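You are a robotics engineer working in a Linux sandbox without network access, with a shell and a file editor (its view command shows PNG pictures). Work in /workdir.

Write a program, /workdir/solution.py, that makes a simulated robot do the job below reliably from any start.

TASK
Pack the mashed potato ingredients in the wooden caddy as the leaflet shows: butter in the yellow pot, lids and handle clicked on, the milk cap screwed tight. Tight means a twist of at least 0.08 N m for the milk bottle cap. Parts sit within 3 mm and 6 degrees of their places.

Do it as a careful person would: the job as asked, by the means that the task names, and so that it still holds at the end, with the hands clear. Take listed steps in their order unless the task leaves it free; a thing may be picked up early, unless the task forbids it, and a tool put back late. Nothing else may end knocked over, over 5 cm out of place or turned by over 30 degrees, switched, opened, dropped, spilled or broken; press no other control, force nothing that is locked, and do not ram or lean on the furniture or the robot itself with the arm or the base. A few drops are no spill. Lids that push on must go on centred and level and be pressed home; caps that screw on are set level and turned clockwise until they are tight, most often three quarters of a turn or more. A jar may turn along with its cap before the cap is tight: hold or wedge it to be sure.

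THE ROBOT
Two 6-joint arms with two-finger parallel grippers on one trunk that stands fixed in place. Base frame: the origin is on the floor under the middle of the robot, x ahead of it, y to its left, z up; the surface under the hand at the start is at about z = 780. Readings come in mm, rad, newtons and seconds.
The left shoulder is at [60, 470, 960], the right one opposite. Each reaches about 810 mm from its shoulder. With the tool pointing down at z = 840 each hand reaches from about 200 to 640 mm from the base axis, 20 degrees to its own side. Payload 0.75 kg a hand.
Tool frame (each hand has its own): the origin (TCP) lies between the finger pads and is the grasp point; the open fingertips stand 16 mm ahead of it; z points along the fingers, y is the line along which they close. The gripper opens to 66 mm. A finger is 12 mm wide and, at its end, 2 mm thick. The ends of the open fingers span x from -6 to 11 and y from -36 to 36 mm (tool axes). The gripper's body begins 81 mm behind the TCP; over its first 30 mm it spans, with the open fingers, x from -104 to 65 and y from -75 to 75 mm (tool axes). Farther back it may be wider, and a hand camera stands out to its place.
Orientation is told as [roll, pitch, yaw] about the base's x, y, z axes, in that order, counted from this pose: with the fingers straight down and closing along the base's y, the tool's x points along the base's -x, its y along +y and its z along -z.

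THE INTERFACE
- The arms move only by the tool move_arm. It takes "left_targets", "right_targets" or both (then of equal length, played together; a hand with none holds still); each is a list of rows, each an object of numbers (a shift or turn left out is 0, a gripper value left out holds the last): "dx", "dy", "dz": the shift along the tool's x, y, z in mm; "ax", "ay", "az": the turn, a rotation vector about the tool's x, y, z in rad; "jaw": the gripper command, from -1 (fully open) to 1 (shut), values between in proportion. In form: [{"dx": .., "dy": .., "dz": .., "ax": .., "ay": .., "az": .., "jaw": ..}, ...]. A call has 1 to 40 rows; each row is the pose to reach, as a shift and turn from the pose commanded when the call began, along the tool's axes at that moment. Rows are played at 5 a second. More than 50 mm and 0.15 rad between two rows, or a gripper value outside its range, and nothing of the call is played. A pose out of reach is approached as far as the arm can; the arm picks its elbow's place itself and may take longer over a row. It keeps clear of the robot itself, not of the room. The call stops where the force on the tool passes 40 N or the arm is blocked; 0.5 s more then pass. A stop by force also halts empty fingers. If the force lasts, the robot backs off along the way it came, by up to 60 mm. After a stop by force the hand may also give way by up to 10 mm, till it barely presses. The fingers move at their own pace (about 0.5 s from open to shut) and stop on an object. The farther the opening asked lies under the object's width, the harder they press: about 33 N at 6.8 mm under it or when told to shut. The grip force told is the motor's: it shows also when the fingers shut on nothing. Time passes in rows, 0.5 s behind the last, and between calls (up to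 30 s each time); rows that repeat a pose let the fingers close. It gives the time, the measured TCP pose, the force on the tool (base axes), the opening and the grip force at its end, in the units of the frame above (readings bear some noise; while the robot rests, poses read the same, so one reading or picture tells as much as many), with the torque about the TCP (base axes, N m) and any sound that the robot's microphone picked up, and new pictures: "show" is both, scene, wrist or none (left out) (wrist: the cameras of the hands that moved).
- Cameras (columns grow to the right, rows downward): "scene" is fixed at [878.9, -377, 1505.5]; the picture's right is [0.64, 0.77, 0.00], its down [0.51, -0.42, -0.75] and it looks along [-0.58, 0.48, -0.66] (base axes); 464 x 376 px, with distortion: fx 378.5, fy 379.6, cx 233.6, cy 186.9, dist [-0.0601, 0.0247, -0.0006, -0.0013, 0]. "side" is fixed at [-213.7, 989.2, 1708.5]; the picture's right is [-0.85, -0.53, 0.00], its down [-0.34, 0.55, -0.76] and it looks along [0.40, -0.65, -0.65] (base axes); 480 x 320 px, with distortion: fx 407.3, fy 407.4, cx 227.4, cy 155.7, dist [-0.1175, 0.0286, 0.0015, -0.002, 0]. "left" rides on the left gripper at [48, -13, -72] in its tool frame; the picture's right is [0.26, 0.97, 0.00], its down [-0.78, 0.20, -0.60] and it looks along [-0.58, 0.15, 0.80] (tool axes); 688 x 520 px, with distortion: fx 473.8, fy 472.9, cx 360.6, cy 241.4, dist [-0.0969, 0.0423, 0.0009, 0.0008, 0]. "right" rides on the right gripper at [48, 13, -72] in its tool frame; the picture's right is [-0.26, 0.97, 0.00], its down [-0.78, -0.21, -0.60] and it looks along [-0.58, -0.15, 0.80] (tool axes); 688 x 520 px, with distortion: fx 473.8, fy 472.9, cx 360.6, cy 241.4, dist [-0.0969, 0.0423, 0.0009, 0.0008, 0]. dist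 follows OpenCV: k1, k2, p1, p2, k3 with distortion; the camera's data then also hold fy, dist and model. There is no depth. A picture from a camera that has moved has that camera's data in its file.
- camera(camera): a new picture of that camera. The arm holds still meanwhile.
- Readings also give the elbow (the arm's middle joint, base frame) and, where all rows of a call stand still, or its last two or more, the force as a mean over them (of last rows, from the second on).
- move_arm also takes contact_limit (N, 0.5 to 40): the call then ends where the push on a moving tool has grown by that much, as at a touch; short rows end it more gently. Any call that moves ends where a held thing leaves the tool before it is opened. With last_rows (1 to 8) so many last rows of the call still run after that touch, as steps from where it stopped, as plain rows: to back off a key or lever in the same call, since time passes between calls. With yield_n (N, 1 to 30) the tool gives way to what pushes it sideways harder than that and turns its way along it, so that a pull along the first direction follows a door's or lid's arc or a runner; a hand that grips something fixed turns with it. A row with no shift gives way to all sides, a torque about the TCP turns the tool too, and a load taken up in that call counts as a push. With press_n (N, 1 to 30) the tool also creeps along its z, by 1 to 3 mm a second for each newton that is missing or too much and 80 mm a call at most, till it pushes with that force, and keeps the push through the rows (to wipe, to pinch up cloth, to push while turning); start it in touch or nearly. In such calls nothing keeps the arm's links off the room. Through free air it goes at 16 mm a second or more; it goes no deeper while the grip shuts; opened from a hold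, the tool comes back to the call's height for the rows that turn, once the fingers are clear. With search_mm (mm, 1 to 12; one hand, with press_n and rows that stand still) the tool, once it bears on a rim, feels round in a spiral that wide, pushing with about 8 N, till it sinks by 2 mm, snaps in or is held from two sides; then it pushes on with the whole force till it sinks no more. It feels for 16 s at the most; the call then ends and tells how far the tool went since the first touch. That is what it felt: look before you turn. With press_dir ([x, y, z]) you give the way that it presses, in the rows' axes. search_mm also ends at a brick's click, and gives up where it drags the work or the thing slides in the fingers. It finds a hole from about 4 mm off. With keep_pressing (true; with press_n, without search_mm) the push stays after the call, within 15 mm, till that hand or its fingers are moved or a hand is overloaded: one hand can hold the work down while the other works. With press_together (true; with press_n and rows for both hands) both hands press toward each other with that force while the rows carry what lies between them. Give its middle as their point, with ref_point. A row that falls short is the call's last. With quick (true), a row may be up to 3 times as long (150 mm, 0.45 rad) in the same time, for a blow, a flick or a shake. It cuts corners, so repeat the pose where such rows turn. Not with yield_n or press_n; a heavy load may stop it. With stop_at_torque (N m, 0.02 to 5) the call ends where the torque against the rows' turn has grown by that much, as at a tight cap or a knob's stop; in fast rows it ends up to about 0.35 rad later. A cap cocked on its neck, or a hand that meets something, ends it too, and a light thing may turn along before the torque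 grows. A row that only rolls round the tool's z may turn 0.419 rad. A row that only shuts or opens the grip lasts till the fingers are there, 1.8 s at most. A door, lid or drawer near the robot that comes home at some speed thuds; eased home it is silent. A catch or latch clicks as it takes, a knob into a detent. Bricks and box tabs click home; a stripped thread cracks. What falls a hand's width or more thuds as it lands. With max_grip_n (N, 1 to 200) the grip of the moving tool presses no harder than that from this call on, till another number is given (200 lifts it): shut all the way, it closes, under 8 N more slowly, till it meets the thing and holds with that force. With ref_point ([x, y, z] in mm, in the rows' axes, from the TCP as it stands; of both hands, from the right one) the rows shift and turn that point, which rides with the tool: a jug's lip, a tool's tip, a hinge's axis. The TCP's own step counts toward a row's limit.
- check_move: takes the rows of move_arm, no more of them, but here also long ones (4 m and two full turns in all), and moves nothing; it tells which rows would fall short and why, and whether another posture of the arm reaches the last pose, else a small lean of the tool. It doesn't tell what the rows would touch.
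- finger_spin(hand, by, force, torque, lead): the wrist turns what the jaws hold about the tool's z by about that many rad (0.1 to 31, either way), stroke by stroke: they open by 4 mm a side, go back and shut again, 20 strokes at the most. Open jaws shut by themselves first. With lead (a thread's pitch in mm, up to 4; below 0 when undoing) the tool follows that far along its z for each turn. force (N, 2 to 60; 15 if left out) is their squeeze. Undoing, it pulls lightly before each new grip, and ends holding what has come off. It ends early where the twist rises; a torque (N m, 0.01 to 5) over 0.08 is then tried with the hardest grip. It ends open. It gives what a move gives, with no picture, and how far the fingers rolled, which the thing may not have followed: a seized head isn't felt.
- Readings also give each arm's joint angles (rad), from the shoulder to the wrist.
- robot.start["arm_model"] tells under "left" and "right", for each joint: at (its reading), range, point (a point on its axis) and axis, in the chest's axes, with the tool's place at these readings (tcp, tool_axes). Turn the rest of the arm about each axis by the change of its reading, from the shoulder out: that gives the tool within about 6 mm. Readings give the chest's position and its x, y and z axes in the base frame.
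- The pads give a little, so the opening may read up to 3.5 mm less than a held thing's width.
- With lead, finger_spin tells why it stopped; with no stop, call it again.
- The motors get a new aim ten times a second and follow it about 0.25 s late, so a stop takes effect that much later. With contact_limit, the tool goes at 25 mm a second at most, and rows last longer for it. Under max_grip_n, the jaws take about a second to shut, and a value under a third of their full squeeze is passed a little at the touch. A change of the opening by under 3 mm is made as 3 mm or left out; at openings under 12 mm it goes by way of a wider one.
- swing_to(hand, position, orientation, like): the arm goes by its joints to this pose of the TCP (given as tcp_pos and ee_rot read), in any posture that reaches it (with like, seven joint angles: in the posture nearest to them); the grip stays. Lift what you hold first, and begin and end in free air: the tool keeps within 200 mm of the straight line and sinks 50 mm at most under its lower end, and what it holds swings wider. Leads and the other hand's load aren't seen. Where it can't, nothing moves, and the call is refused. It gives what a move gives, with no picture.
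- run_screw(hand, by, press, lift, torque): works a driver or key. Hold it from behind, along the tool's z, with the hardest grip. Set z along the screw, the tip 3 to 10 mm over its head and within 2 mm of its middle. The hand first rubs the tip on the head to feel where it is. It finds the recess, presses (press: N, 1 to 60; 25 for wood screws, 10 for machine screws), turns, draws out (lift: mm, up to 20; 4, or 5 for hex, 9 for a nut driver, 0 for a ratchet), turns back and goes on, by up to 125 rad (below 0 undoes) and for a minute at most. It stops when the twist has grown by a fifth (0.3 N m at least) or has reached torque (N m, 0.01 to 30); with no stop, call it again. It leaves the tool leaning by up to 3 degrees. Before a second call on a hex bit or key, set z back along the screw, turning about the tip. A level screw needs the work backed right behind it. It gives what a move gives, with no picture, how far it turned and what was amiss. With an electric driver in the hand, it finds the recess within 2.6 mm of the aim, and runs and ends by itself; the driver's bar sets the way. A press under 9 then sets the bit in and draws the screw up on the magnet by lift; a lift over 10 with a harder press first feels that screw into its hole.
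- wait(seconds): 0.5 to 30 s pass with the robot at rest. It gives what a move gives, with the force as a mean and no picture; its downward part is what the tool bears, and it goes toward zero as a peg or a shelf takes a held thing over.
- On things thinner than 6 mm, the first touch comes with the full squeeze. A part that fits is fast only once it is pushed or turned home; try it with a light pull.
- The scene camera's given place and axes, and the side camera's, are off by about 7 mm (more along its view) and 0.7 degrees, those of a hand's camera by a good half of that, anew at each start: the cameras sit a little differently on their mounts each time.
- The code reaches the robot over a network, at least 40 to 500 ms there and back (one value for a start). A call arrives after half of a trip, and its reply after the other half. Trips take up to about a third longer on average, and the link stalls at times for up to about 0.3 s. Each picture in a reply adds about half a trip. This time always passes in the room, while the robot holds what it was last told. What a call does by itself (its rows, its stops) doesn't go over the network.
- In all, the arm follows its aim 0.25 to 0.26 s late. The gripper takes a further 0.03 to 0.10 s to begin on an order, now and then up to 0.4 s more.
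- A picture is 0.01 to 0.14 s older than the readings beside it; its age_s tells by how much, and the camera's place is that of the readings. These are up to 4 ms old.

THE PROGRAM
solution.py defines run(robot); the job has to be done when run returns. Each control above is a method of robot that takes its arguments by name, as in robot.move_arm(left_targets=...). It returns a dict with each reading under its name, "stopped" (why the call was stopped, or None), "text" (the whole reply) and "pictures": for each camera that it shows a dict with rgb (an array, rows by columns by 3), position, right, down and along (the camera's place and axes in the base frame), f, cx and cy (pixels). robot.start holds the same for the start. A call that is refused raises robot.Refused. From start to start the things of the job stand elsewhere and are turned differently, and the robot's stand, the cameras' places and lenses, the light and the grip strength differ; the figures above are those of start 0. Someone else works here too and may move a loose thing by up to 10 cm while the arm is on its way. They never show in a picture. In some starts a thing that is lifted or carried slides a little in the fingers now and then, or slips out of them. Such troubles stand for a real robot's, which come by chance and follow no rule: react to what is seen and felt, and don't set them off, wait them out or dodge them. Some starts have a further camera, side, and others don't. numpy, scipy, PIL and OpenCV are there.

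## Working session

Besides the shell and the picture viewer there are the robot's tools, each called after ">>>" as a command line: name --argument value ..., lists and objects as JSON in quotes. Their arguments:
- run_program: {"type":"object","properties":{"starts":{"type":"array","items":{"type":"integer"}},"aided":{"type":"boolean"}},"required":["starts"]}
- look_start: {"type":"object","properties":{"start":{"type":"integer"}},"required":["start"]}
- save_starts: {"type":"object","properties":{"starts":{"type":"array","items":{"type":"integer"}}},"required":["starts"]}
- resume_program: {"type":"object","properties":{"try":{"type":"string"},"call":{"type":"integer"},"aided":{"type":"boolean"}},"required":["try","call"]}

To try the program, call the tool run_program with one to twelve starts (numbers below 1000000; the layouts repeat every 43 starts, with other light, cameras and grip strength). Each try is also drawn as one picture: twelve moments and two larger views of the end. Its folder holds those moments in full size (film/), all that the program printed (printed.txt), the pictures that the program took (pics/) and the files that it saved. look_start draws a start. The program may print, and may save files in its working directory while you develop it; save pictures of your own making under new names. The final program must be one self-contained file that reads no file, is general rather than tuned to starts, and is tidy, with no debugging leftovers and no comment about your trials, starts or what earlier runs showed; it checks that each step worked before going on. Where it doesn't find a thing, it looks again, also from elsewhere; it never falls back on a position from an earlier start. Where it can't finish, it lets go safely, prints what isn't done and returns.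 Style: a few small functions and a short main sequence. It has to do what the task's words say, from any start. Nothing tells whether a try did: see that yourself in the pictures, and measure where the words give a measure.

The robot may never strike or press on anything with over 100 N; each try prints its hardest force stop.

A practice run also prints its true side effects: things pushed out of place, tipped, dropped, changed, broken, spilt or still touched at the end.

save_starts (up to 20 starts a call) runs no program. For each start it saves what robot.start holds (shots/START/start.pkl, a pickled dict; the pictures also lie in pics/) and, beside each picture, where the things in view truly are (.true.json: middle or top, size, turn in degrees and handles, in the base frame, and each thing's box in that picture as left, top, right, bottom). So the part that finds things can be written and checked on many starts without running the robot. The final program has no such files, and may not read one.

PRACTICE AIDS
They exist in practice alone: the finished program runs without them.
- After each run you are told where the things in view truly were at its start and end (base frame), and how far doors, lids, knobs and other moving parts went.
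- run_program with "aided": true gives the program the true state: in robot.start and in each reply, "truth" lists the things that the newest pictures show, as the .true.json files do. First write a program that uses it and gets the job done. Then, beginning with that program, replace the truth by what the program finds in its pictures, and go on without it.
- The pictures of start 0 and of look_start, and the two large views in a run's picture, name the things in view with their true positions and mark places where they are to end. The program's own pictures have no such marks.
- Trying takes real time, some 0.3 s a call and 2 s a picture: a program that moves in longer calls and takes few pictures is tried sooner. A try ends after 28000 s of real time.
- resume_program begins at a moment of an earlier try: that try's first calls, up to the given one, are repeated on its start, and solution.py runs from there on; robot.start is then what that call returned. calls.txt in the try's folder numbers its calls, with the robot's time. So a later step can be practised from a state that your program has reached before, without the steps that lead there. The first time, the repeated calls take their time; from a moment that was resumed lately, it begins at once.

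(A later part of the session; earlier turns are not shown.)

>>> run_program --starts '[30,31,32,33,34,35,36,37,38,39,40,41]'

```text
start 30: the program ran to its end; ended at 1991 s after 701 calls; force stops 0; side effects: none; picture: runs/046_start30/film.png
truly, at the start (base frame, mm): long divider middle [510.0, -330.0, 811.0], turned -90.0 degrees; short divider middle [465.0, -330.0, 811.0], turned -90.0 degrees; short divider middle [420.0, -330.0, 811.0], turned -90.0 degrees; garlic pot middle [274.0, 365.0, 820.0], turned -171.0 degrees; celery leaves pot middle [303.0, 240.0, 820.0], turned -90.0 degrees; cream cheese pot middle [303.0, 155.0, 820.0], turned -90.0 degrees; butter pot middle [393.0, 325.0, 820.0], turned -90.0 degrees; butter cube middle [393.0, 240.0, 804.0], turned -78.0 degrees; small milk bottle middle [313.0, -245.0, 837.0], turned -90.0 degrees; salt shaker middle [299.0, -511.0, 811.0], turned 73.0 degrees; pepper shaker middle [348.0, -523.0, 794.0], turned -2.0 degrees; purple pot lid middle [483.0, 240.0, 798.0], turned -90.0 degrees; green pot lid middle [393.0, 155.0, 798.0], turned -90.0 degrees; blue pot lid middle [464.0, 360.0, 798.0], turned -93.0 degrees; yellow pot lid middle [483.0, 155.0, 798.0], turned -90.0 degrees; milk bottle cap middle [298.0, -315.0, 799.0], turned -90.0 degrees
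truly, at the end (base frame, mm): long divider middle [363.0, -47.0, 817.0], turned -89.0 degrees; short divider middle [364.0, -84.0, 817.0], turned -179.0 degrees; short divider middle [363.0, -11.0, 817.0], turned -179.0 degrees; garlic pot middle [325.0, 26.0, 826.0], turned 171.0 degrees; celery leaves pot middle [326.0, -48.0, 826.0], turned -127.0 degrees; cream cheese pot middle [401.0, 25.0, 826.0], turned -102.0 degrees; butter pot middle [400.0, -48.0, 826.0], turned -178.0 degrees; butter cube middle [400.0, -48.0, 826.0], turned -148.0 degrees; small milk bottle middle [402.0, -120.0, 843.0], turned -156.0 degrees; salt shaker middle [327.0, -106.0, 829.0], turned 171.0 degrees; pepper shaker middle [329.0, -139.0, 829.0], turned 132.0 degrees; purple pot lid middle [325.0, 26.0, 853.0], turned -118.0 degrees; green pot lid middle [326.0, -48.0, 853.0], turned -87.0 degrees; blue pot lid middle [401.0, 25.0, 853.0], turned -123.0 degrees; yellow pot lid middle [400.0, -48.0, 853.0], turned -128.0 degrees; milk bottle cap middle [402.0, -120.0, 885.0], turned 12.0 degrees
The caddy is packed.

start 31: the program ran to its end; ended at 2037 s after 712 calls; force stops 0; side effects: none; picture: runs/046_start31/film.png
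truly, at the start (base frame, mm): long divider middle [460.0, -230.0, 811.0], turned -90.0 degrees; short divider middle [415.0, -230.0, 811.0], turned -90.0 degrees; short divider middle [370.0, -230.0, 811.0], turned -90.0 degrees; garlic pot middle [243.0, 488.0, 815.0], turned 165.0 degrees; celery leaves pot middle [253.0, 340.0, 820.0], turned -90.0 degrees; cream cheese pot middle [253.0, 255.0, 820.0], turned -90.0 degrees; butter pot middle [343.0, 425.0, 820.0], turned -90.0 degrees; butter cube middle [343.0, 340.0, 804.0], turned -78.0 degrees; small milk bottle middle [263.0, -145.0, 837.0], turned -90.0 degrees; salt shaker middle [267.0, -385.0, 811.0], turned -72.0 degrees; pepper shaker middle [317.0, -403.0, 811.0], turned 118.0 degrees; purple pot lid middle [433.0, 340.0, 798.0], turned -90.0 degrees; green pot lid middle [343.0, 255.0, 798.0], turned -90.0 degrees; blue pot lid middle [436.0, 474.0, 797.0], turned -28.0 degrees; yellow pot lid middle [433.0, 255.0, 798.0], turned -90.0 degrees; milk bottle cap middle [248.0, -215.0, 799.0], turned -90.0 degrees
truly, at the end (base frame, mm): long divider middle [312.0, 53.0, 817.0], turned -89.0 degrees; short divider middle [313.0, 16.0, 817.0], turned -179.0 degrees; short divider middle [312.0, 90.0, 817.0], turned 1.0 degrees; garlic pot middle [275.0, 126.0, 826.0], turned 47.0 degrees; celery leaves pot middle [274.0, 52.0, 826.0], turned -99.0 degrees; cream cheese pot middle [347.0, 126.0, 826.0], turned -90.0 degrees; butter pot middle [349.0, 54.0, 826.0], turned -127.0 degrees; butter cube middle [349.0, 55.0, 826.0], turned -164.0 degrees; small milk bottle middle [351.0, -21.0, 843.0], turned -112.0 degrees; salt shaker middle [277.0, -5.0, 829.0], turned 4.0 degrees; pepper shaker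 middle [278.0, -39.0, 829.0], turned -175.0 degrees; purple pot lid middle [275.0, 126.0, 853.0], turned -129.0 degrees; green pot lid middle [274.0, 52.0, 853.0], turned -91.0 degrees; blue pot lid middle [347.0, 126.0, 853.0], turned -142.0 degrees; yellow pot lid middle [349.0, 54.0, 853.0], turned -115.0 degrees; milk bottle cap middle [351.0, -21.0, 885.0], turned 67.0 degrees
The caddy is packed.

start 32: the program ran to its end; ended at 2761 s after 1050 calls; force stops 0; side effects: none; picture: runs/046_start32/film.png
truly, at the start (base frame, mm): long divider middle [460.0, -230.0, 811.0], turned -90.0 degrees; short divider middle [415.0, -230.0, 811.0], turned -90.0 degrees; short divider middle [370.0, -230.0, 811.0], turned -90.0 degrees; garlic pot middle [223.0, 413.0, 820.0], turned 91.0 degrees; celery leaves pot middle [253.0, 340.0, 820.0], turned -90.0 degrees; cream cheese pot middle [253.0, 255.0, 820.0], turned -90.0 degrees; butter pot middle [352.0, 439.0, 820.0], turned -156.0 degrees; butter cube middle [343.0, 340.0, 804.0], turned -78.0 degrees; small milk bottle middle [263.0, -145.0, 837.0], turned -90.0 degrees; salt shaker middle [308.0, -270.0, 823.0], turned -90.0 degrees; pepper shaker middle [314.0, -411.0, 811.0], turned -126.0 degrees; purple pot lid middle [433.0, 340.0, 798.0], turned -90.0 degrees; green pot lid middle [343.0, 255.0, 798.0], turned -90.0 degrees; blue pot lid middle [433.0, 425.0, 798.0], turned -90.0 degrees; yellow pot lid middle [433.0, 255.0, 798.0], turned -90.0 degrees; milk bottle cap middle [211.0, -391.0, 787.0], turned 14.0 degrees
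truly, at the end (base frame, mm): long divider middle [314.0, 49.0, 817.0], turned -89.0 degrees; short divider middle [315.0, 12.0, 817.0], turned -179.0 degrees; short divider middle [313.0, 86.0, 817.0], turned 1.0 degrees; garlic pot middle [276.0, 122.0, 826.0], turned 64.0 degrees; celery leaves pot middle [277.0, 49.0, 826.0], turned -99.0 degrees; cream cheese pot middle [349.0, 125.0, 826.0], turned -81.0 degrees; butter pot middle [351.0, 50.0, 826.0], turned 156.0 degrees; butter cube middle [350.0, 50.0, 826.0], turned -180.0 degrees; small milk bottle middle [352.0, -24.0, 843.0], turned -89.0 degrees; salt shaker middle [308.0, -270.0, 823.0], turned -90.0 degrees; pepper shaker middle [314.0, -411.0, 811.0], turned -126.0 degrees; purple pot lid middle [276.0, 122.0, 853.0], turned -129.0 degrees; green pot lid middle [277.0, 49.0, 853.0], turned -91.0 degrees; blue pot lid middle [349.0, 125.0, 853.0], turned -128.0 degrees; yellow pot lid middle [351.0, 50.0, 853.0], turned -117.0 degrees; milk bottle cap middle [211.0, -391.0, 787.0], turned 14.0 degrees
Trying again: the milk cap is not where it was, or out of reach
Trying again: the milk cap is not where it was, or out of reach
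Trying again: the milk cap is not to be seen
Trying again: the milk cap is not to be seen
Trying again: the milk cap is not to be seen
Trying again: the milk cap is not to be seen
Trying again: the milk cap is not to be seen
Trying again: the milk cap is not to be seen
Trying again: the milk cap is not to be seen
Trying again: the milk cap is not to be seen
Trying again: the milk cap is not to be seen
Trying again: the milk cap is not to be seen
Given up: the milk cap does not come to sit in its place. Still to pack: ['milk cap', 'salt', 'pepper', 'salt top', 'pepper top', 'handle']

start 33: the program ran to its end; ended at 1790 s after 699 calls; force stops 0; side effects: none; picture: runs/046_start33/film.png
truly, at the start (base frame, mm): long divider middle [510.0, -280.0, 811.0], turned -90.0 degrees; short divider middle [465.0, -280.0, 811.0], turned -90.0 degrees; short divider middle [420.0, -280.0, 811.0], turned -90.0 degrees; garlic pot middle [271.0, 362.0, 820.0], turned 126.0 degrees; celery leaves pot middle [303.0, 290.0, 820.0], turned -90.0 degrees; cream cheese pot middle [303.0, 205.0, 820.0], turned -90.0 degrees; butter pot middle [390.0, 356.0, 820.0], turned -151.0 degrees; butter cube middle [393.0, 290.0, 804.0], turned -78.0 degrees; small milk bottle middle [313.0, -195.0, 837.0], turned -90.0 degrees; salt shaker middle [401.0, -478.0, 794.0], turned 173.0 degrees; pepper shaker middle [333.0, -467.0, 811.0], turned -117.0 degrees; purple pot lid middle [483.0, 290.0, 798.0], turned -90.0 degrees; green pot lid middle [393.0, 205.0, 798.0], turned -90.0 degrees; blue pot lid middle [483.0, 375.0, 798.0], turned -90.0 degrees; yellow pot lid middle [483.0, 205.0, 798.0], turned -90.0 degrees; milk bottle cap middle [260.0, -433.0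, 794.0], turned 106.0 degrees
truly, at the end (base frame, mm): long divider middle [364.0, 3.0, 817.0], turned -89.0 degrees; short divider middle [365.0, -34.0, 817.0], turned -179.0 degrees; short divider middle [364.0, 40.0, 817.0], turned -179.0 degrees; garlic pot middle [327.0, 76.0, 826.0], turned 108.0 degrees; celery leaves pot middle [327.0, 3.0, 826.0], turned -100.0 degrees; cream cheese pot middle [401.0, 78.0, 826.0], turned -106.0 degrees; butter pot middle [402.0, 3.0, 826.0], turned 178.0 degrees; butter cube middle [399.0, 7.0, 826.0], turned -147.0 degrees; small milk bottle middle [402.0, -69.0, 843.0], turned -108.0 degrees; salt shaker middle [328.0, -54.0, 829.0], turned -40.0 degrees; pepper shaker middle [329.0, -89.0, 829.0], turned -43.0 degrees; purple pot lid middle [327.0, 76.0, 853.0], turned -128.0 degrees; green pot lid middle [327.0, 3.0, 853.0], turned -87.0 degrees; blue pot lid middle [401.0, 78.0, 853.0], turned -118.0 degrees; yellow pot lid middle [402.0, 3.0, 853.0], turned -113.0 degrees; milk bottle cap middle [402.0, -69.0, 885.0], turned 29.0 degrees
The caddy is packed.

start 34: the program ran to its end; ended at 730 s after 172 calls; force stops 0; side effects: none; picture: runs/046_start34/film.png
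truly, at the start (base frame, mm): long divider middle [660.0, -230.0, 811.0], turned -90.0 degrees; short divider middle [615.0, -230.0, 811.0], turned -90.0 degrees; short divider middle [570.0, -230.0, 811.0], turned -90.0 degrees; garlic pot middle [468.0, 489.0, 814.0], turned 86.0 degrees; celery leaves pot middle [415.0, 402.0, 820.0], turned -170.0 degrees; cream cheese pot middle [453.0, 255.0, 820.0], turned -90.0 degrees; butter pot middle [550.0, 411.0, 820.0], turned -46.0 degrees; butter cube middle [543.0, 340.0, 804.0], turned -78.0 degrees; small milk bottle middle [463.0, -145.0, 837.0], turned -90.0 degrees; salt shaker middle [508.0, -270.0, 823.0], turned -90.0 degrees; pepper shaker middle [571.0, -117.0, 823.0], turned -34.0 degrees; purple pot lid middle [633.0, 340.0, 798.0], turned -90.0 degrees; green pot lid middle [543.0, 255.0, 798.0], turned -90.0 degrees; blue pot lid middle [633.0, 425.0, 798.0], turned -90.0 degrees; yellow pot lid middle [633.0, 255.0, 798.0], turned -90.0 degrees; milk bottle cap middle [448.0, -215.0, 799.0], turned -90.0 degrees
truly, at the end (base frame, mm): long divider middle [643.0, -232.0, 806.0], turned -90.0 degrees; short divider middle [615.0, -230.0, 811.0], turned -90.0 degrees; short divider middle [570.0, -230.0, 811.0], turned -90.0 degrees; garlic pot middle [468.0, 489.0, 814.0], turned 86.0 degrees; celery leaves pot middle [415.0, 402.0, 820.0], turned -170.0 degrees; cream cheese pot middle [453.0, 255.0, 820.0], turned -90.0 degrees; butter pot middle [550.0, 411.0, 820.0], turned -46.0 degrees; butter cube middle [543.0, 340.0, 804.0], turned -78.0 degrees; small milk bottle middle [463.0, -145.0, 837.0], turned -90.0 degrees; salt shaker middle [508.0, -270.0, 823.0], turned -90.0 degrees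; pepper shaker middle [571.0, -117.0, 823.0], turned -34.0 degrees; purple pot lid middle [633.0, 340.0, 798.0], turned -90.0 degrees; green pot lid middle [543.0, 255.0, 798.0], turned -90.0 degrees; blue pot lid middle [633.0, 425.0, 798.0], turned -90.0 degrees; yellow pot lid middle [633.0, 255.0, 798.0], turned -90.0 degrees; milk bottle cap middle [448.0, -215.0, 799.0], turned -90.0 degrees
Trying again: the right hand was stopped: stopped in row 11 (right hand): the held thing left the tool; the commanded pose is now the measured one
Trying again: the long divider is not where it was, or out of reach
Trying again: the long divider is not where it was, or out of reach
Trying again: the long divider is not where it was, or out of reach
Trying again: the long divider is not where it was, or out of reach
Trying again: the long divider is not where it was, or out of reach
Trying again: the long divider is not where it was, or out of reach
Trying again: the long divider is not where it was, or out of reach
Trying again: the long divider is not where it was, or out of reach
Trying again: the long divider is not where it was, or out of reach
Trying again: the long divider is not where it was, or out of reach
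Trying again: the long divider is not where it was, or out of reach
Given up: the long divider does not come to sit in its place. Still to pack: ['long divider', 'left short divider', 'right short divider', 'yellow pot', 'green pot', 'blue pot', 'purple pot', 'butter', 'yellow lid', 'green lid', 'blue lid', 'purple lid', 'milk bottle', 'milk cap', 'salt', 'pepper', 'salt top', 'pepper top', 'handle']

start 35: the program ran to its end; ended at 2005 s after 782 calls; force stops 0; side effects: none; picture: runs/046_start35/film.png
truly, at the start (base frame, mm): long divider middle [610.0, -330.0, 811.0], turned -90.0 degrees; short divider middle [565.0, -330.0, 811.0], turned -90.0 degrees; short divider middle [520.0, -330.0, 811.0], turned -90.0 degrees; garlic pot middle [372.0, 387.0, 815.0], turned -165.0 degrees; celery leaves pot middle [403.0, 240.0, 820.0], turned -90.0 degrees; cream cheese pot middle [403.0, 155.0, 820.0], turned -90.0 degrees; butter pot middle [473.0, 386.0, 815.0], turned -110.0 degrees; butter cube middle [505.0, 277.0, 804.0], turned -11.0 degrees; small milk bottle middle [413.0, -245.0, 837.0], turned -90.0 degrees; salt shaker middle [578.0, -221.0, 823.0], turned -10.0 degrees; pepper shaker middle [524.0, -487.0, 811.0], turned -172.0 degrees; purple pot lid middle [583.0, 240.0, 798.0], turned -90.0 degrees; green pot lid middle [493.0, 155.0, 798.0], turned -90.0 degrees; blue pot lid middle [575.0, 378.0, 796.0], turned 21.0 degrees; yellow pot lid middle [583.0, 155.0, 798.0], turned -90.0 degrees; milk bottle cap middle [398.0, -315.0, 799.0], turned -90.0 degrees
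truly, at the end (base frame, mm): long divider middle [463.0, -45.0, 817.0], turned -89.0 degrees; short divider middle [464.0, -82.0, 817.0], turned -179.0 degrees; short divider middle [462.0, -8.0, 817.0], turned -179.0 degrees; garlic pot middle [425.0, 28.0, 826.0], turned 78.0 degrees; celery leaves pot middle [426.0, -46.0, 826.0], turned -153.0 degrees; cream cheese pot middle [499.0, 30.0, 826.0], turned -109.0 degrees; butter pot middle [500.0, -45.0, 826.0], turned 134.0 degrees; butter cube middle [499.0, -45.0, 826.0], turned -118.0 degrees; small milk bottle middle [501.0, -120.0, 843.0], turned -110.0 degrees; salt shaker middle [428.0, -103.0, 829.0], turned 41.0 degrees; pepper shaker middle [428.0, -137.0, 829.0], turned -93.0 degrees; purple pot lid middle [425.0, 28.0, 853.0], turned -115.0 degrees; green pot lid middle [426.0, -46.0, 853.0], turned -126.0 degrees; blue pot lid middle [499.0, 30.0, 853.0], turned -80.0 degrees; yellow pot lid middle [500.0, -45.0, 853.0], turned -126.0 degrees; milk bottle cap middle [501.0, -120.0, 885.0], turned 78.0 degrees
The caddy is packed.

start 36: the program ran to its end; ended at 1895 s after 709 calls; force stops 0; side effects: none; picture: runs/046_start36/film.png
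truly, at the start (base frame, mm): long divider middle [560.0, -180.0, 811.0], turned -90.0 degrees; short divider middle [515.0, -180.0, 811.0], turned -90.0 degrees; short divider middle [470.0, -180.0, 811.0], turned -90.0 degrees; garlic pot middle [373.0, 480.0, 820.0], turned 165.0 degrees; celery leaves pot middle [353.0, 390.0, 820.0], turned -90.0 degrees; cream cheese pot middle [353.0, 305.0, 820.0], turned -90.0 degrees; butter pot middle [458.0, 517.0, 820.0], turned -30.0 degrees; butter cube middle [443.0, 390.0, 804.0], turned -78.0 degrees; small milk bottle middle [408.0, -348.0, 825.0], turned -130.0 degrees; salt shaker middle [408.0, -220.0, 823.0], turned -90.0 degrees; pepper shaker middle [327.0, -342.0, 811.0], turned -66.0 degrees; purple pot lid middle [533.0, 390.0, 798.0], turned -90.0 degrees; green pot lid middle [443.0, 305.0, 798.0], turned -90.0 degrees; blue pot lid middle [533.0, 475.0, 798.0], turned -90.0 degrees; yellow pot lid middle [533.0, 305.0, 798.0], turned -90.0 degrees; milk bottle cap middle [348.0, -165.0, 799.0], turned -90.0 degrees
truly, at the end (base frame, mm): long divider middle [413.0, 103.0, 817.0], turned -89.0 degrees; short divider middle [414.0, 66.0, 817.0], turned -179.0 degrees; short divider middle [413.0, 140.0, 817.0], turned 1.0 degrees; garlic pot middle [375.0, 175.0, 826.0], turned 122.0 degrees; celery leaves pot middle [376.0, 102.0, 826.0], turned -121.0 degrees; cream cheese pot middle [450.0, 177.0, 826.0], turned -104.0 degrees; butter pot middle [450.0, 104.0, 826.0], turned -94.0 degrees; butter cube middle [448.0, 107.0, 826.0], turned -149.0 degrees; small milk bottle middle [452.0, 28.0, 843.0], turned 79.0 degrees; salt shaker middle [378.0, 46.0, 829.0], turned -50.0 degrees; pepper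 shaker middle [379.0, 10.0, 829.0], turned -45.0 degrees; purple pot lid middle [375.0, 175.0, 853.0], turned -117.0 degrees; green pot lid middle [376.0, 102.0, 853.0], turned -135.0 degrees; blue pot lid middle [450.0, 177.0, 853.0], turned -133.0 degrees; yellow pot lid middle [450.0, 104.0, 853.0], turned -108.0 degrees; milk bottle cap middle [452.0, 28.0, 885.0], turned 16.0 degrees
The caddy is packed.

start 37: the program ran to its end; ended at 1949 s after 788 calls; force stops 0; side effects: none; picture: runs/046_start37/film.png
truly, at the start (base frame, mm): long divider middle [510.0, -230.0, 811.0], turned -90.0 degrees; short divider middle [465.0, -230.0, 811.0], turned -90.0 degrees; short divider middle [420.0, -230.0, 811.0], turned -90.0 degrees; garlic pot middle [280.0, 443.0, 820.0], turned 135.0 degrees; celery leaves pot middle [303.0, 340.0, 820.0], turned -90.0 degrees; cream cheese pot middle [303.0, 255.0, 820.0], turned -90.0 degrees; butter pot middle [393.0, 458.0, 820.0], turned -59.0 degrees; butter cube middle [393.0, 340.0, 804.0], turned -78.0 degrees; small milk bottle middle [313.0, -145.0, 837.0], turned -90.0 degrees; salt shaker middle [301.0, -424.0, 811.0], turned 37.0 degrees; pepper shaker middle [358.0, -332.0, 823.0], turned -90.0 degrees; purple pot lid middle [483.0, 340.0, 798.0], turned -90.0 degrees; green pot lid middle [393.0, 255.0, 798.0], turned -90.0 degrees; blue pot lid middle [496.0, 478.0, 796.0], turned 97.0 degrees; yellow pot lid middle [483.0, 255.0, 798.0], turned -90.0 degrees; milk bottle cap middle [376.0, -380.0, 795.0], turned 0.0 degrees
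truly, at the end (base frame, mm): long divider middle [360.0, 58.0, 817.0], turned -88.0 degrees; short divider middle [362.0, 20.0, 817.0], turned -178.0 degrees; short divider middle [359.0, 94.0, 817.0], turned 2.0 degrees; garlic pot middle [320.0, 131.0, 826.0], turned 94.0 degrees; celery leaves pot middle [323.0, 56.0, 826.0], turned -106.0 degrees; cream cheese pot middle [395.0, 132.0, 826.0], turned -97.0 degrees; butter pot middle [397.0, 58.0, 826.0], turned -57.0 degrees; butter cube middle [396.0, 60.0, 826.0], turned -148.0 degrees; small milk bottle middle [399.0, -16.0, 843.0], turned -33.0 degrees; salt shaker middle [325.0, 0.0, 829.0], turned 121.0 degrees; pepper shaker middle [328.0, -35.0, 829.0], turned -45.0 degrees; purple pot lid middle [320.0, 131.0, 853.0], turned -122.0 degrees; green pot lid middle [323.0, 56.0, 853.0], turned -90.0 degrees; blue pot lid middle [395.0, 132.0, 853.0], turned -7.0 degrees; yellow pot lid middle [397.0, 58.0, 853.0], turned -104.0 degrees; milk bottle cap middle [399.0, -16.0, 885.0], turned 26.0 degrees
Trying again: the yellow pot is not where it was, or out of reach
The caddy is packed.

start 38: the program ran to its end; ended at 2264 s after 788 calls; force stops 0; side effects: none; picture: runs/046_start38/film.png
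truly, at the start (base frame, mm): long divider middle [560.0, -180.0, 811.0], turned -90.0 degrees; short divider middle [515.0, -180.0, 811.0], turned -90.0 degrees; short divider middle [470.0, -180.0, 811.0], turned -90.0 degrees; garlic pot middle [347.0, 467.0, 820.0], turned -153.0 degrees; celery leaves pot middle [353.0, 390.0, 820.0], turned -90.0 degrees; cream cheese pot middle [353.0, 305.0, 820.0], turned -90.0 degrees; butter pot middle [443.0, 475.0, 820.0], turned -90.0 degrees; butter cube middle [443.0, 390.0, 804.0], turned -78.0 degrees; small milk bottle middle [363.0, -95.0, 837.0], turned -90.0 degrees; salt shaker middle [407.0, -351.0, 811.0], turned 44.0 degrees; pepper shaker middle [408.0, -282.0, 823.0], turned -90.0 degrees; purple pot lid middle [533.0, 390.0, 798.0], turned -90.0 degrees; green pot lid middle [443.0, 305.0, 798.0], turned -90.0 degrees; blue pot lid middle [533.0, 475.0, 798.0], turned -90.0 degrees; yellow pot lid middle [533.0, 305.0, 798.0], turned -90.0 degrees; milk bottle cap middle [348.0, -165.0, 799.0], turned -90.0 degrees
truly, at the end (base frame, mm): long divider middle [413.0, 103.0, 817.0], turned -89.0 degrees; short divider middle [414.0, 66.0, 817.0], turned -179.0 degrees; short divider middle [413.0, 140.0, 817.0], turned 1.0 degrees; garlic pot middle [376.0, 177.0, 826.0], turned 162.0 degrees; celery leaves pot middle [376.0, 102.0, 826.0], turned -125.0 degrees; cream cheese pot middle [449.0, 177.0, 826.0], turned -110.0 degrees; butter pot middle [449.0, 104.0, 826.0], turned -139.0 degrees; butter cube middle [448.0, 106.0, 826.0], turned -150.0 degrees; small milk bottle middle [451.0, 30.0, 843.0], turned 167.0 degrees; salt shaker middle [378.0, 46.0, 829.0], turned 56.0 degrees; pepper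 shaker middle [378.0, 11.0, 829.0], turned -44.0 degrees; purple pot lid middle [376.0, 177.0, 853.0], turned -131.0 degrees; green pot lid middle [376.0, 102.0, 853.0], turned -127.0 degrees; blue pot lid middle [449.0, 177.0, 853.0], turned -129.0 degrees; yellow pot lid middle [449.0, 104.0, 853.0], turned -100.0 degrees; milk bottle cap middle [451.0, 30.0, 885.0], turned 29.0 degrees
Trying again: the green pot is not where it was, or out of reach
The caddy is packed.

start 39: the program ran to its end; ended at 1870 s after 690 calls; force stops 0; side effects: none; picture: runs/046_start39/film.png
truly, at the start (base frame, mm): long divider middle [610.0, -280.0, 811.0], turned -90.0 degrees; short divider middle [565.0, -280.0, 811.0], turned -90.0 degrees; short divider middle [520.0, -280.0, 811.0], turned -90.0 degrees; garlic pot middle [423.0, 393.0, 820.0], turned 71.0 degrees; celery leaves pot middle [403.0, 290.0, 820.0], turned -90.0 degrees; cream cheese pot middle [403.0, 205.0, 820.0], turned -90.0 degrees; butter pot middle [493.0, 375.0, 820.0], turned -90.0 degrees; butter cube middle [493.0, 290.0, 804.0], turned -78.0 degrees; small milk bottle middle [413.0, -195.0, 837.0], turned -90.0 degrees; salt shaker middle [458.0, -320.0, 823.0], turned -90.0 degrees; pepper shaker middle [373.0, -473.0, 811.0], turned 52.0 degrees; purple pot lid middle [583.0, 290.0, 798.0], turned -90.0 degrees; green pot lid middle [493.0, 205.0, 798.0], turned -90.0 degrees; blue pot lid middle [579.0, 396.0, 798.0], turned 14.0 degrees; yellow pot lid middle [583.0, 205.0, 798.0], turned -90.0 degrees; milk bottle cap middle [398.0, -265.0, 799.0], turned -90.0 degrees
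truly, at the end (base frame, mm): long divider middle [463.0, 4.0, 817.0], turned -89.0 degrees; short divider middle [465.0, -33.0, 817.0], turned -179.0 degrees; short divider middle [463.0, 41.0, 817.0], turned -179.0 degrees; garlic pot middle [426.0, 76.0, 826.0], turned 44.0 degrees; celery leaves pot middle [426.0, 3.0, 826.0], turned -110.0 degrees; cream cheese pot middle [499.0, 77.0, 826.0], turned -99.0 degrees; butter pot middle [500.0, 5.0, 826.0], turned -86.0 degrees; butter cube middle [497.0, 6.0, 826.0], turned -44.0 degrees; small milk bottle middle [504.0, -70.0, 843.0], turned 70.0 degrees; salt shaker middle [428.0, -54.0, 829.0], turned -40.0 degrees; pepper shaker middle [429.0, -89.0, 829.0], turned 115.0 degrees; purple pot lid middle [426.0, 76.0, 853.0], turned -122.0 degrees; green pot lid middle [426.0, 3.0, 853.0], turned -95.0 degrees; blue pot lid middle [499.0, 77.0, 853.0], turned -32.0 degrees; yellow pot lid middle [500.0, 5.0, 853.0], turned -113.0 degrees; milk bottle cap middle [504.0, -70.0, 885.0], turned -128.0 degrees
The caddy is packed.

start 40: the program ran to its end; ended at 2131 s after 820 calls; force stops 0; side effects: none; picture: runs/046_start40/film.png
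truly, at the start (base frame, mm): long divider middle [610.0, -280.0, 811.0], turned -90.0 degrees; short divider middle [565.0, -280.0, 811.0], turned -90.0 degrees; short divider middle [520.0, -280.0, 811.0], turned -90.0 degrees; garlic pot middle [420.0, 373.0, 820.0], turned 154.0 degrees; celery leaves pot middle [403.0, 290.0, 820.0], turned -90.0 degrees; cream cheese pot middle [403.0, 205.0, 820.0], turned -90.0 degrees; butter pot middle [503.0, 392.0, 820.0], turned -17.0 degrees; butter cube middle [493.0, 290.0, 804.0], turned -78.0 degrees; small milk bottle middle [413.0, -195.0, 837.0], turned -90.0 degrees; salt shaker middle [458.0, -320.0, 823.0], turned -90.0 degrees; pepper shaker middle [361.0, -467.0, 811.0], turned 53.0 degrees; purple pot lid middle [583.0, 290.0, 798.0], turned -90.0 degrees; green pot lid middle [493.0, 205.0, 798.0], turned -90.0 degrees; blue pot lid middle [583.0, 418.0, 798.0], turned 8.0 degrees; yellow pot lid middle [583.0, 205.0, 798.0], turned -90.0 degrees; milk bottle cap middle [442.0, -431.0, 795.0], turned -168.0 degrees
truly, at the end (base frame, mm): long divider middle [460.0, 8.0, 817.0], turned -88.0 degrees; short divider middle [462.0, -29.0, 817.0], turned -178.0 degrees; short divider middle [460.0, 44.0, 817.0], turned -178.0 degrees; garlic pot middle [422.0, 80.0, 826.0], turned 124.0 degrees; celery leaves pot middle [424.0, 5.0, 826.0], turned -108.0 degrees; cream cheese pot middle [495.0, 82.0, 826.0], turned -101.0 degrees; butter pot middle [498.0, 9.0, 826.0], turned -75.0 degrees; butter cube middle [495.0, 11.0, 826.0], turned -44.0 degrees; small milk bottle middle [500.0, -66.0, 843.0], turned 113.0 degrees; salt shaker middle [426.0, -51.0, 829.0], turned -28.0 degrees; pepper shaker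 middle [427.0, -85.0, 829.0], turned 135.0 degrees; purple pot lid middle [422.0, 80.0, 853.0], turned -112.0 degrees; green pot lid middle [424.0, 5.0, 853.0], turned -98.0 degrees; blue pot lid middle [495.0, 82.0, 853.0], turned -34.0 degrees; yellow pot lid middle [498.0, 9.0, 853.0], turned -99.0 degrees; milk bottle cap middle [500.0, -66.0, 885.0], turned -18.0 degrees
Trying again: the cap has come off
The caddy is packed.

start 41: the program ran to its end; ended at 1920 s after 709 calls; force stops 0; side effects: none; picture: runs/046_start41/film.png
truly, at the start (base frame, mm): long divider middle [510.0, -280.0, 811.0], turned -90.0 degrees; short divider middle [465.0, -280.0, 811.0], turned -90.0 degrees; short divider middle [420.0, -280.0, 811.0], turned -90.0 degrees; garlic pot middle [303.0, 375.0, 820.0], turned -90.0 degrees; celery leaves pot middle [303.0, 290.0, 820.0], turned -90.0 degrees; cream cheese pot middle [303.0, 205.0, 820.0], turned -90.0 degrees; butter pot middle [392.0, 436.0, 815.0], turned -31.0 degrees; butter cube middle [393.0, 290.0, 804.0], turned -78.0 degrees; small milk bottle middle [313.0, -195.0, 837.0], turned -90.0 degrees; salt shaker middle [358.0, -320.0, 823.0], turned -90.0 degrees; pepper shaker middle [304.0, -470.0, 811.0], turned 41.0 degrees; purple pot lid middle [483.0, 290.0, 798.0], turned -90.0 degrees; green pot lid middle [393.0, 205.0, 798.0], turned -90.0 degrees; blue pot lid middle [483.0, 375.0, 798.0], turned -90.0 degrees; yellow pot lid middle [483.0, 205.0, 798.0], turned -90.0 degrees; milk bottle cap middle [298.0, -265.0, 799.0], turned -90.0 degrees
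truly, at the end (base frame, mm): long divider middle [361.0, 4.0, 817.0], turned -89.0 degrees; short divider middle [362.0, -34.0, 817.0], turned -179.0 degrees; short divider middle [361.0, 40.0, 817.0], turned -179.0 degrees; garlic pot middle [323.0, 76.0, 826.0], turned -121.0 degrees; celery leaves pot middle [324.0, 2.0, 826.0], turned -100.0 degrees; cream cheese pot middle [397.0, 79.0, 826.0], turned -94.0 degrees; butter pot middle [399.0, 4.0, 826.0], turned -153.0 degrees; butter cube middle [397.0, 7.0, 826.0], turned -133.0 degrees; small milk bottle middle [401.0, -70.0, 843.0], turned -100.0 degrees; salt shaker middle [327.0, -55.0, 829.0], turned -28.0 degrees; pepper shaker middle [327.0, -88.0, 829.0], turned 105.0 degrees; purple pot lid middle [323.0, 76.0, 853.0], turned -117.0 degrees; green pot lid middle [324.0, 2.0, 853.0], turned -145.0 degrees; blue pot lid middle [397.0, 79.0, 853.0], turned -131.0 degrees; yellow pot lid middle [399.0, 4.0, 853.0], turned -115.0 degrees; milk bottle cap middle [401.0, -70.0, 885.0], turned 84.0 degrees
The caddy is packed.
```

```bash
cd /workdir; ls; wc -l src/*.py; ls runs | tail -15
```

```text
__pycache__
acc.py
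acc2.py
an2.py
an3.py
ba.py
ba009.pkl
bi.pkl
bi.py
bi2.py
bi3.py
bi4.py
bu.py
build.sh
ca.py
cad.py
cad0.pkl
cad1.pkl
cb.py
cc.pkl
cc.py
cc2.py
ck.py
cl.py
col.py
cov.py
cs.py
devlog.py
dv.py
e.py
e1.py
e2.py
e_.py
eng.py
explore.py
fi.py
final.sh
final_046.py
fing.pkl
fing.py
fing2.py
fp.py
fr.py
hw.py
hw2.py
id.py
kerr.pkl
kerr.py
kfit.py
kin0.py
lg.sh
lib.py
loadlog.py
m1.py
m2.py
m3.py
mem.log
mont.py
mt.pkl
mt.py
mt2.py
mt3.py
off.py
p2.py
p3.py
p4.py
p5.py
pics
pl.py
plot.py
q1.py
q2.py
q3.py
rc.py
rp.py
runs
s1.py
s2.py
seg.sh
shots
sl.py
sl2.pkl
sl2.py
sl3.py
sl4.py
sn.py
solution.py
sp.py
sp2.py
sp3.py
src
st.py
start0
t_a.py
t_b.py
t_c.py
t_d.py
t_e.py
t_h.py
t_id.py
t_k.py
t_survey.py
t_tmp.py
t_trim.py
tr.py
tri.py
v
z1.py
  239 src/a_geom.py
  235 src/b_model.py
  200 src/c_view.py
  217 src/d_arm.py
  182 src/e_find.py
  174 src/f_move.py
   58 src/g_survey.py
   92 src/h_grip.py
  178 src/i_carry.py
  202 src/j_fit.py
  154 src/k_pack.py
 1931 total
045_start64
045_start65
045_start66
046_start30
046_start31
046_start32
046_start33
046_start34
046_start35
046_start36
046_start37
046_start38
046_start39
046_start40
046_start41
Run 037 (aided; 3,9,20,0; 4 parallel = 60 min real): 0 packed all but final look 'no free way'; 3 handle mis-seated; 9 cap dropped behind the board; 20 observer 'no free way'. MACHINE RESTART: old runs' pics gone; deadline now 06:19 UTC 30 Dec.
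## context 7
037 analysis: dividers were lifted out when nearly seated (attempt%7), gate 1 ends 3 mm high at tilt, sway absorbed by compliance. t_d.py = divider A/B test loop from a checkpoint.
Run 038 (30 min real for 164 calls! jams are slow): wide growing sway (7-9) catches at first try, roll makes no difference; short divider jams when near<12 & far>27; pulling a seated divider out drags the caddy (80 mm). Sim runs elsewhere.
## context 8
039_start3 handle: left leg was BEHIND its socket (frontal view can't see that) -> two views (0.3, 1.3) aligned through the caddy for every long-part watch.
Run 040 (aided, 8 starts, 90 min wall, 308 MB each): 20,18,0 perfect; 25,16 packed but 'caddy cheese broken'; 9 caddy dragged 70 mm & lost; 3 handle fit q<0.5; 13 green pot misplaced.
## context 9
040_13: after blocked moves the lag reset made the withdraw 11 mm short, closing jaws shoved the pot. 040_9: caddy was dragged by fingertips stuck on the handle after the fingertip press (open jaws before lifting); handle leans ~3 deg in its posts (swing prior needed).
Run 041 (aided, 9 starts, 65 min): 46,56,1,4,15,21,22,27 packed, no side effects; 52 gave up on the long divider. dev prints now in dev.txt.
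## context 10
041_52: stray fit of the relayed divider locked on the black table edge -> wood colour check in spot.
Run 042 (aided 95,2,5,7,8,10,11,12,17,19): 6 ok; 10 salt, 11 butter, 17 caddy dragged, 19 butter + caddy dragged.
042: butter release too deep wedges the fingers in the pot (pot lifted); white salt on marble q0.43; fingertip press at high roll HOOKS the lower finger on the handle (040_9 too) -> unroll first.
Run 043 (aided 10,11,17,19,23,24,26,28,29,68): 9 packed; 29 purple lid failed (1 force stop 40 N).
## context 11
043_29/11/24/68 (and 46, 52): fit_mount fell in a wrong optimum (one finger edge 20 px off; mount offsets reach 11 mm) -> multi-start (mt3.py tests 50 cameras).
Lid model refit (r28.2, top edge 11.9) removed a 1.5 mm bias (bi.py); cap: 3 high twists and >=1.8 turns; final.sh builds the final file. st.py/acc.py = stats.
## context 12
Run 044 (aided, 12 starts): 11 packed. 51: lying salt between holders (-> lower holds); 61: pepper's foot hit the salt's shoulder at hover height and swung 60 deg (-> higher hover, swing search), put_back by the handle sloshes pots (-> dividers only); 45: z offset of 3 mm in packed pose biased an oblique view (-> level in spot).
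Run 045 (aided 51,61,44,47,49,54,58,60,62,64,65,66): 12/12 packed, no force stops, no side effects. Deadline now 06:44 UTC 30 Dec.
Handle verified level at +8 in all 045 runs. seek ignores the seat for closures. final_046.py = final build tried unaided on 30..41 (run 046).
```

```bash
cd /workdir; cat runs/046_start32/printed.txt | head -50; echo ------; cat runs/046_start34/printed.txt | head -50; ls runs/046_start34 runs/046_start34/film; ls runs/046_start34/pics | wc -l
```

```text
Trying again: the milk cap is not where it was, or out of reach
Trying again: the milk cap is not where it was, or out of reach
Trying again: the milk cap is not to be seen
Trying again: the milk cap is not to be seen
Trying again: the milk cap is not to be seen
Trying again: the milk cap is not to be seen
Trying again: the milk cap is not to be seen
Trying again: the milk cap is not to be seen
Trying again: the milk cap is not to be seen
Trying again: the milk cap is not to be seen
Trying again: the milk cap is not to be seen
Trying again: the milk cap is not to be seen
Given up: the milk cap does not come to sit in its place. Still to pack: ['milk cap', 'salt', 'pepper', 'salt top', 'pepper top', 'handle']
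------
Trying again: the right hand was stopped: stopped in row 11 (right hand): the held thing left the tool; the commanded pose is now the measured one
Trying again: the long divider is not where it was, or out of reach
Trying again: the long divider is not where it was, or out of reach
Trying again: the long divider is not where it was, or out of reach
Trying again: the long divider is not where it was, or out of reach
Trying again: the long divider is not where it was, or out of reach
Trying again: the long divider is not where it was, or out of reach
Trying again: the long divider is not where it was, or out of reach
Trying again: the long divider is not where it was, or out of reach
Trying again: the long divider is not where it was, or out of reach
Trying again: the long divider is not where it was, or out of reach
Trying again: the long divider is not where it was, or out of reach
Given up: the long divider does not come to sit in its place. Still to pack: ['long divider', 'left short divider', 'right short divider', 'yellow pot', 'green pot', 'blue pot', 'purple pot', 'butter', 'yellow lid', 'green lid', 'blue lid', 'purple lid', 'milk bottle', 'milk cap', 'salt', 'pepper', 'salt top', 'pepper top', 'handle']
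runs/046_start34:
calls.txt
film
film.png
pics
printed.txt
solution.py

runs/046_start34/film:
00_0s.png
01_20s.png
02_48s.png
03_100s.png
04_127s.png
05_172s.png
06_206s.png
07_292s.png
08_360s.png
09_475s.png
10_628s.png
11_730s.png
130
```

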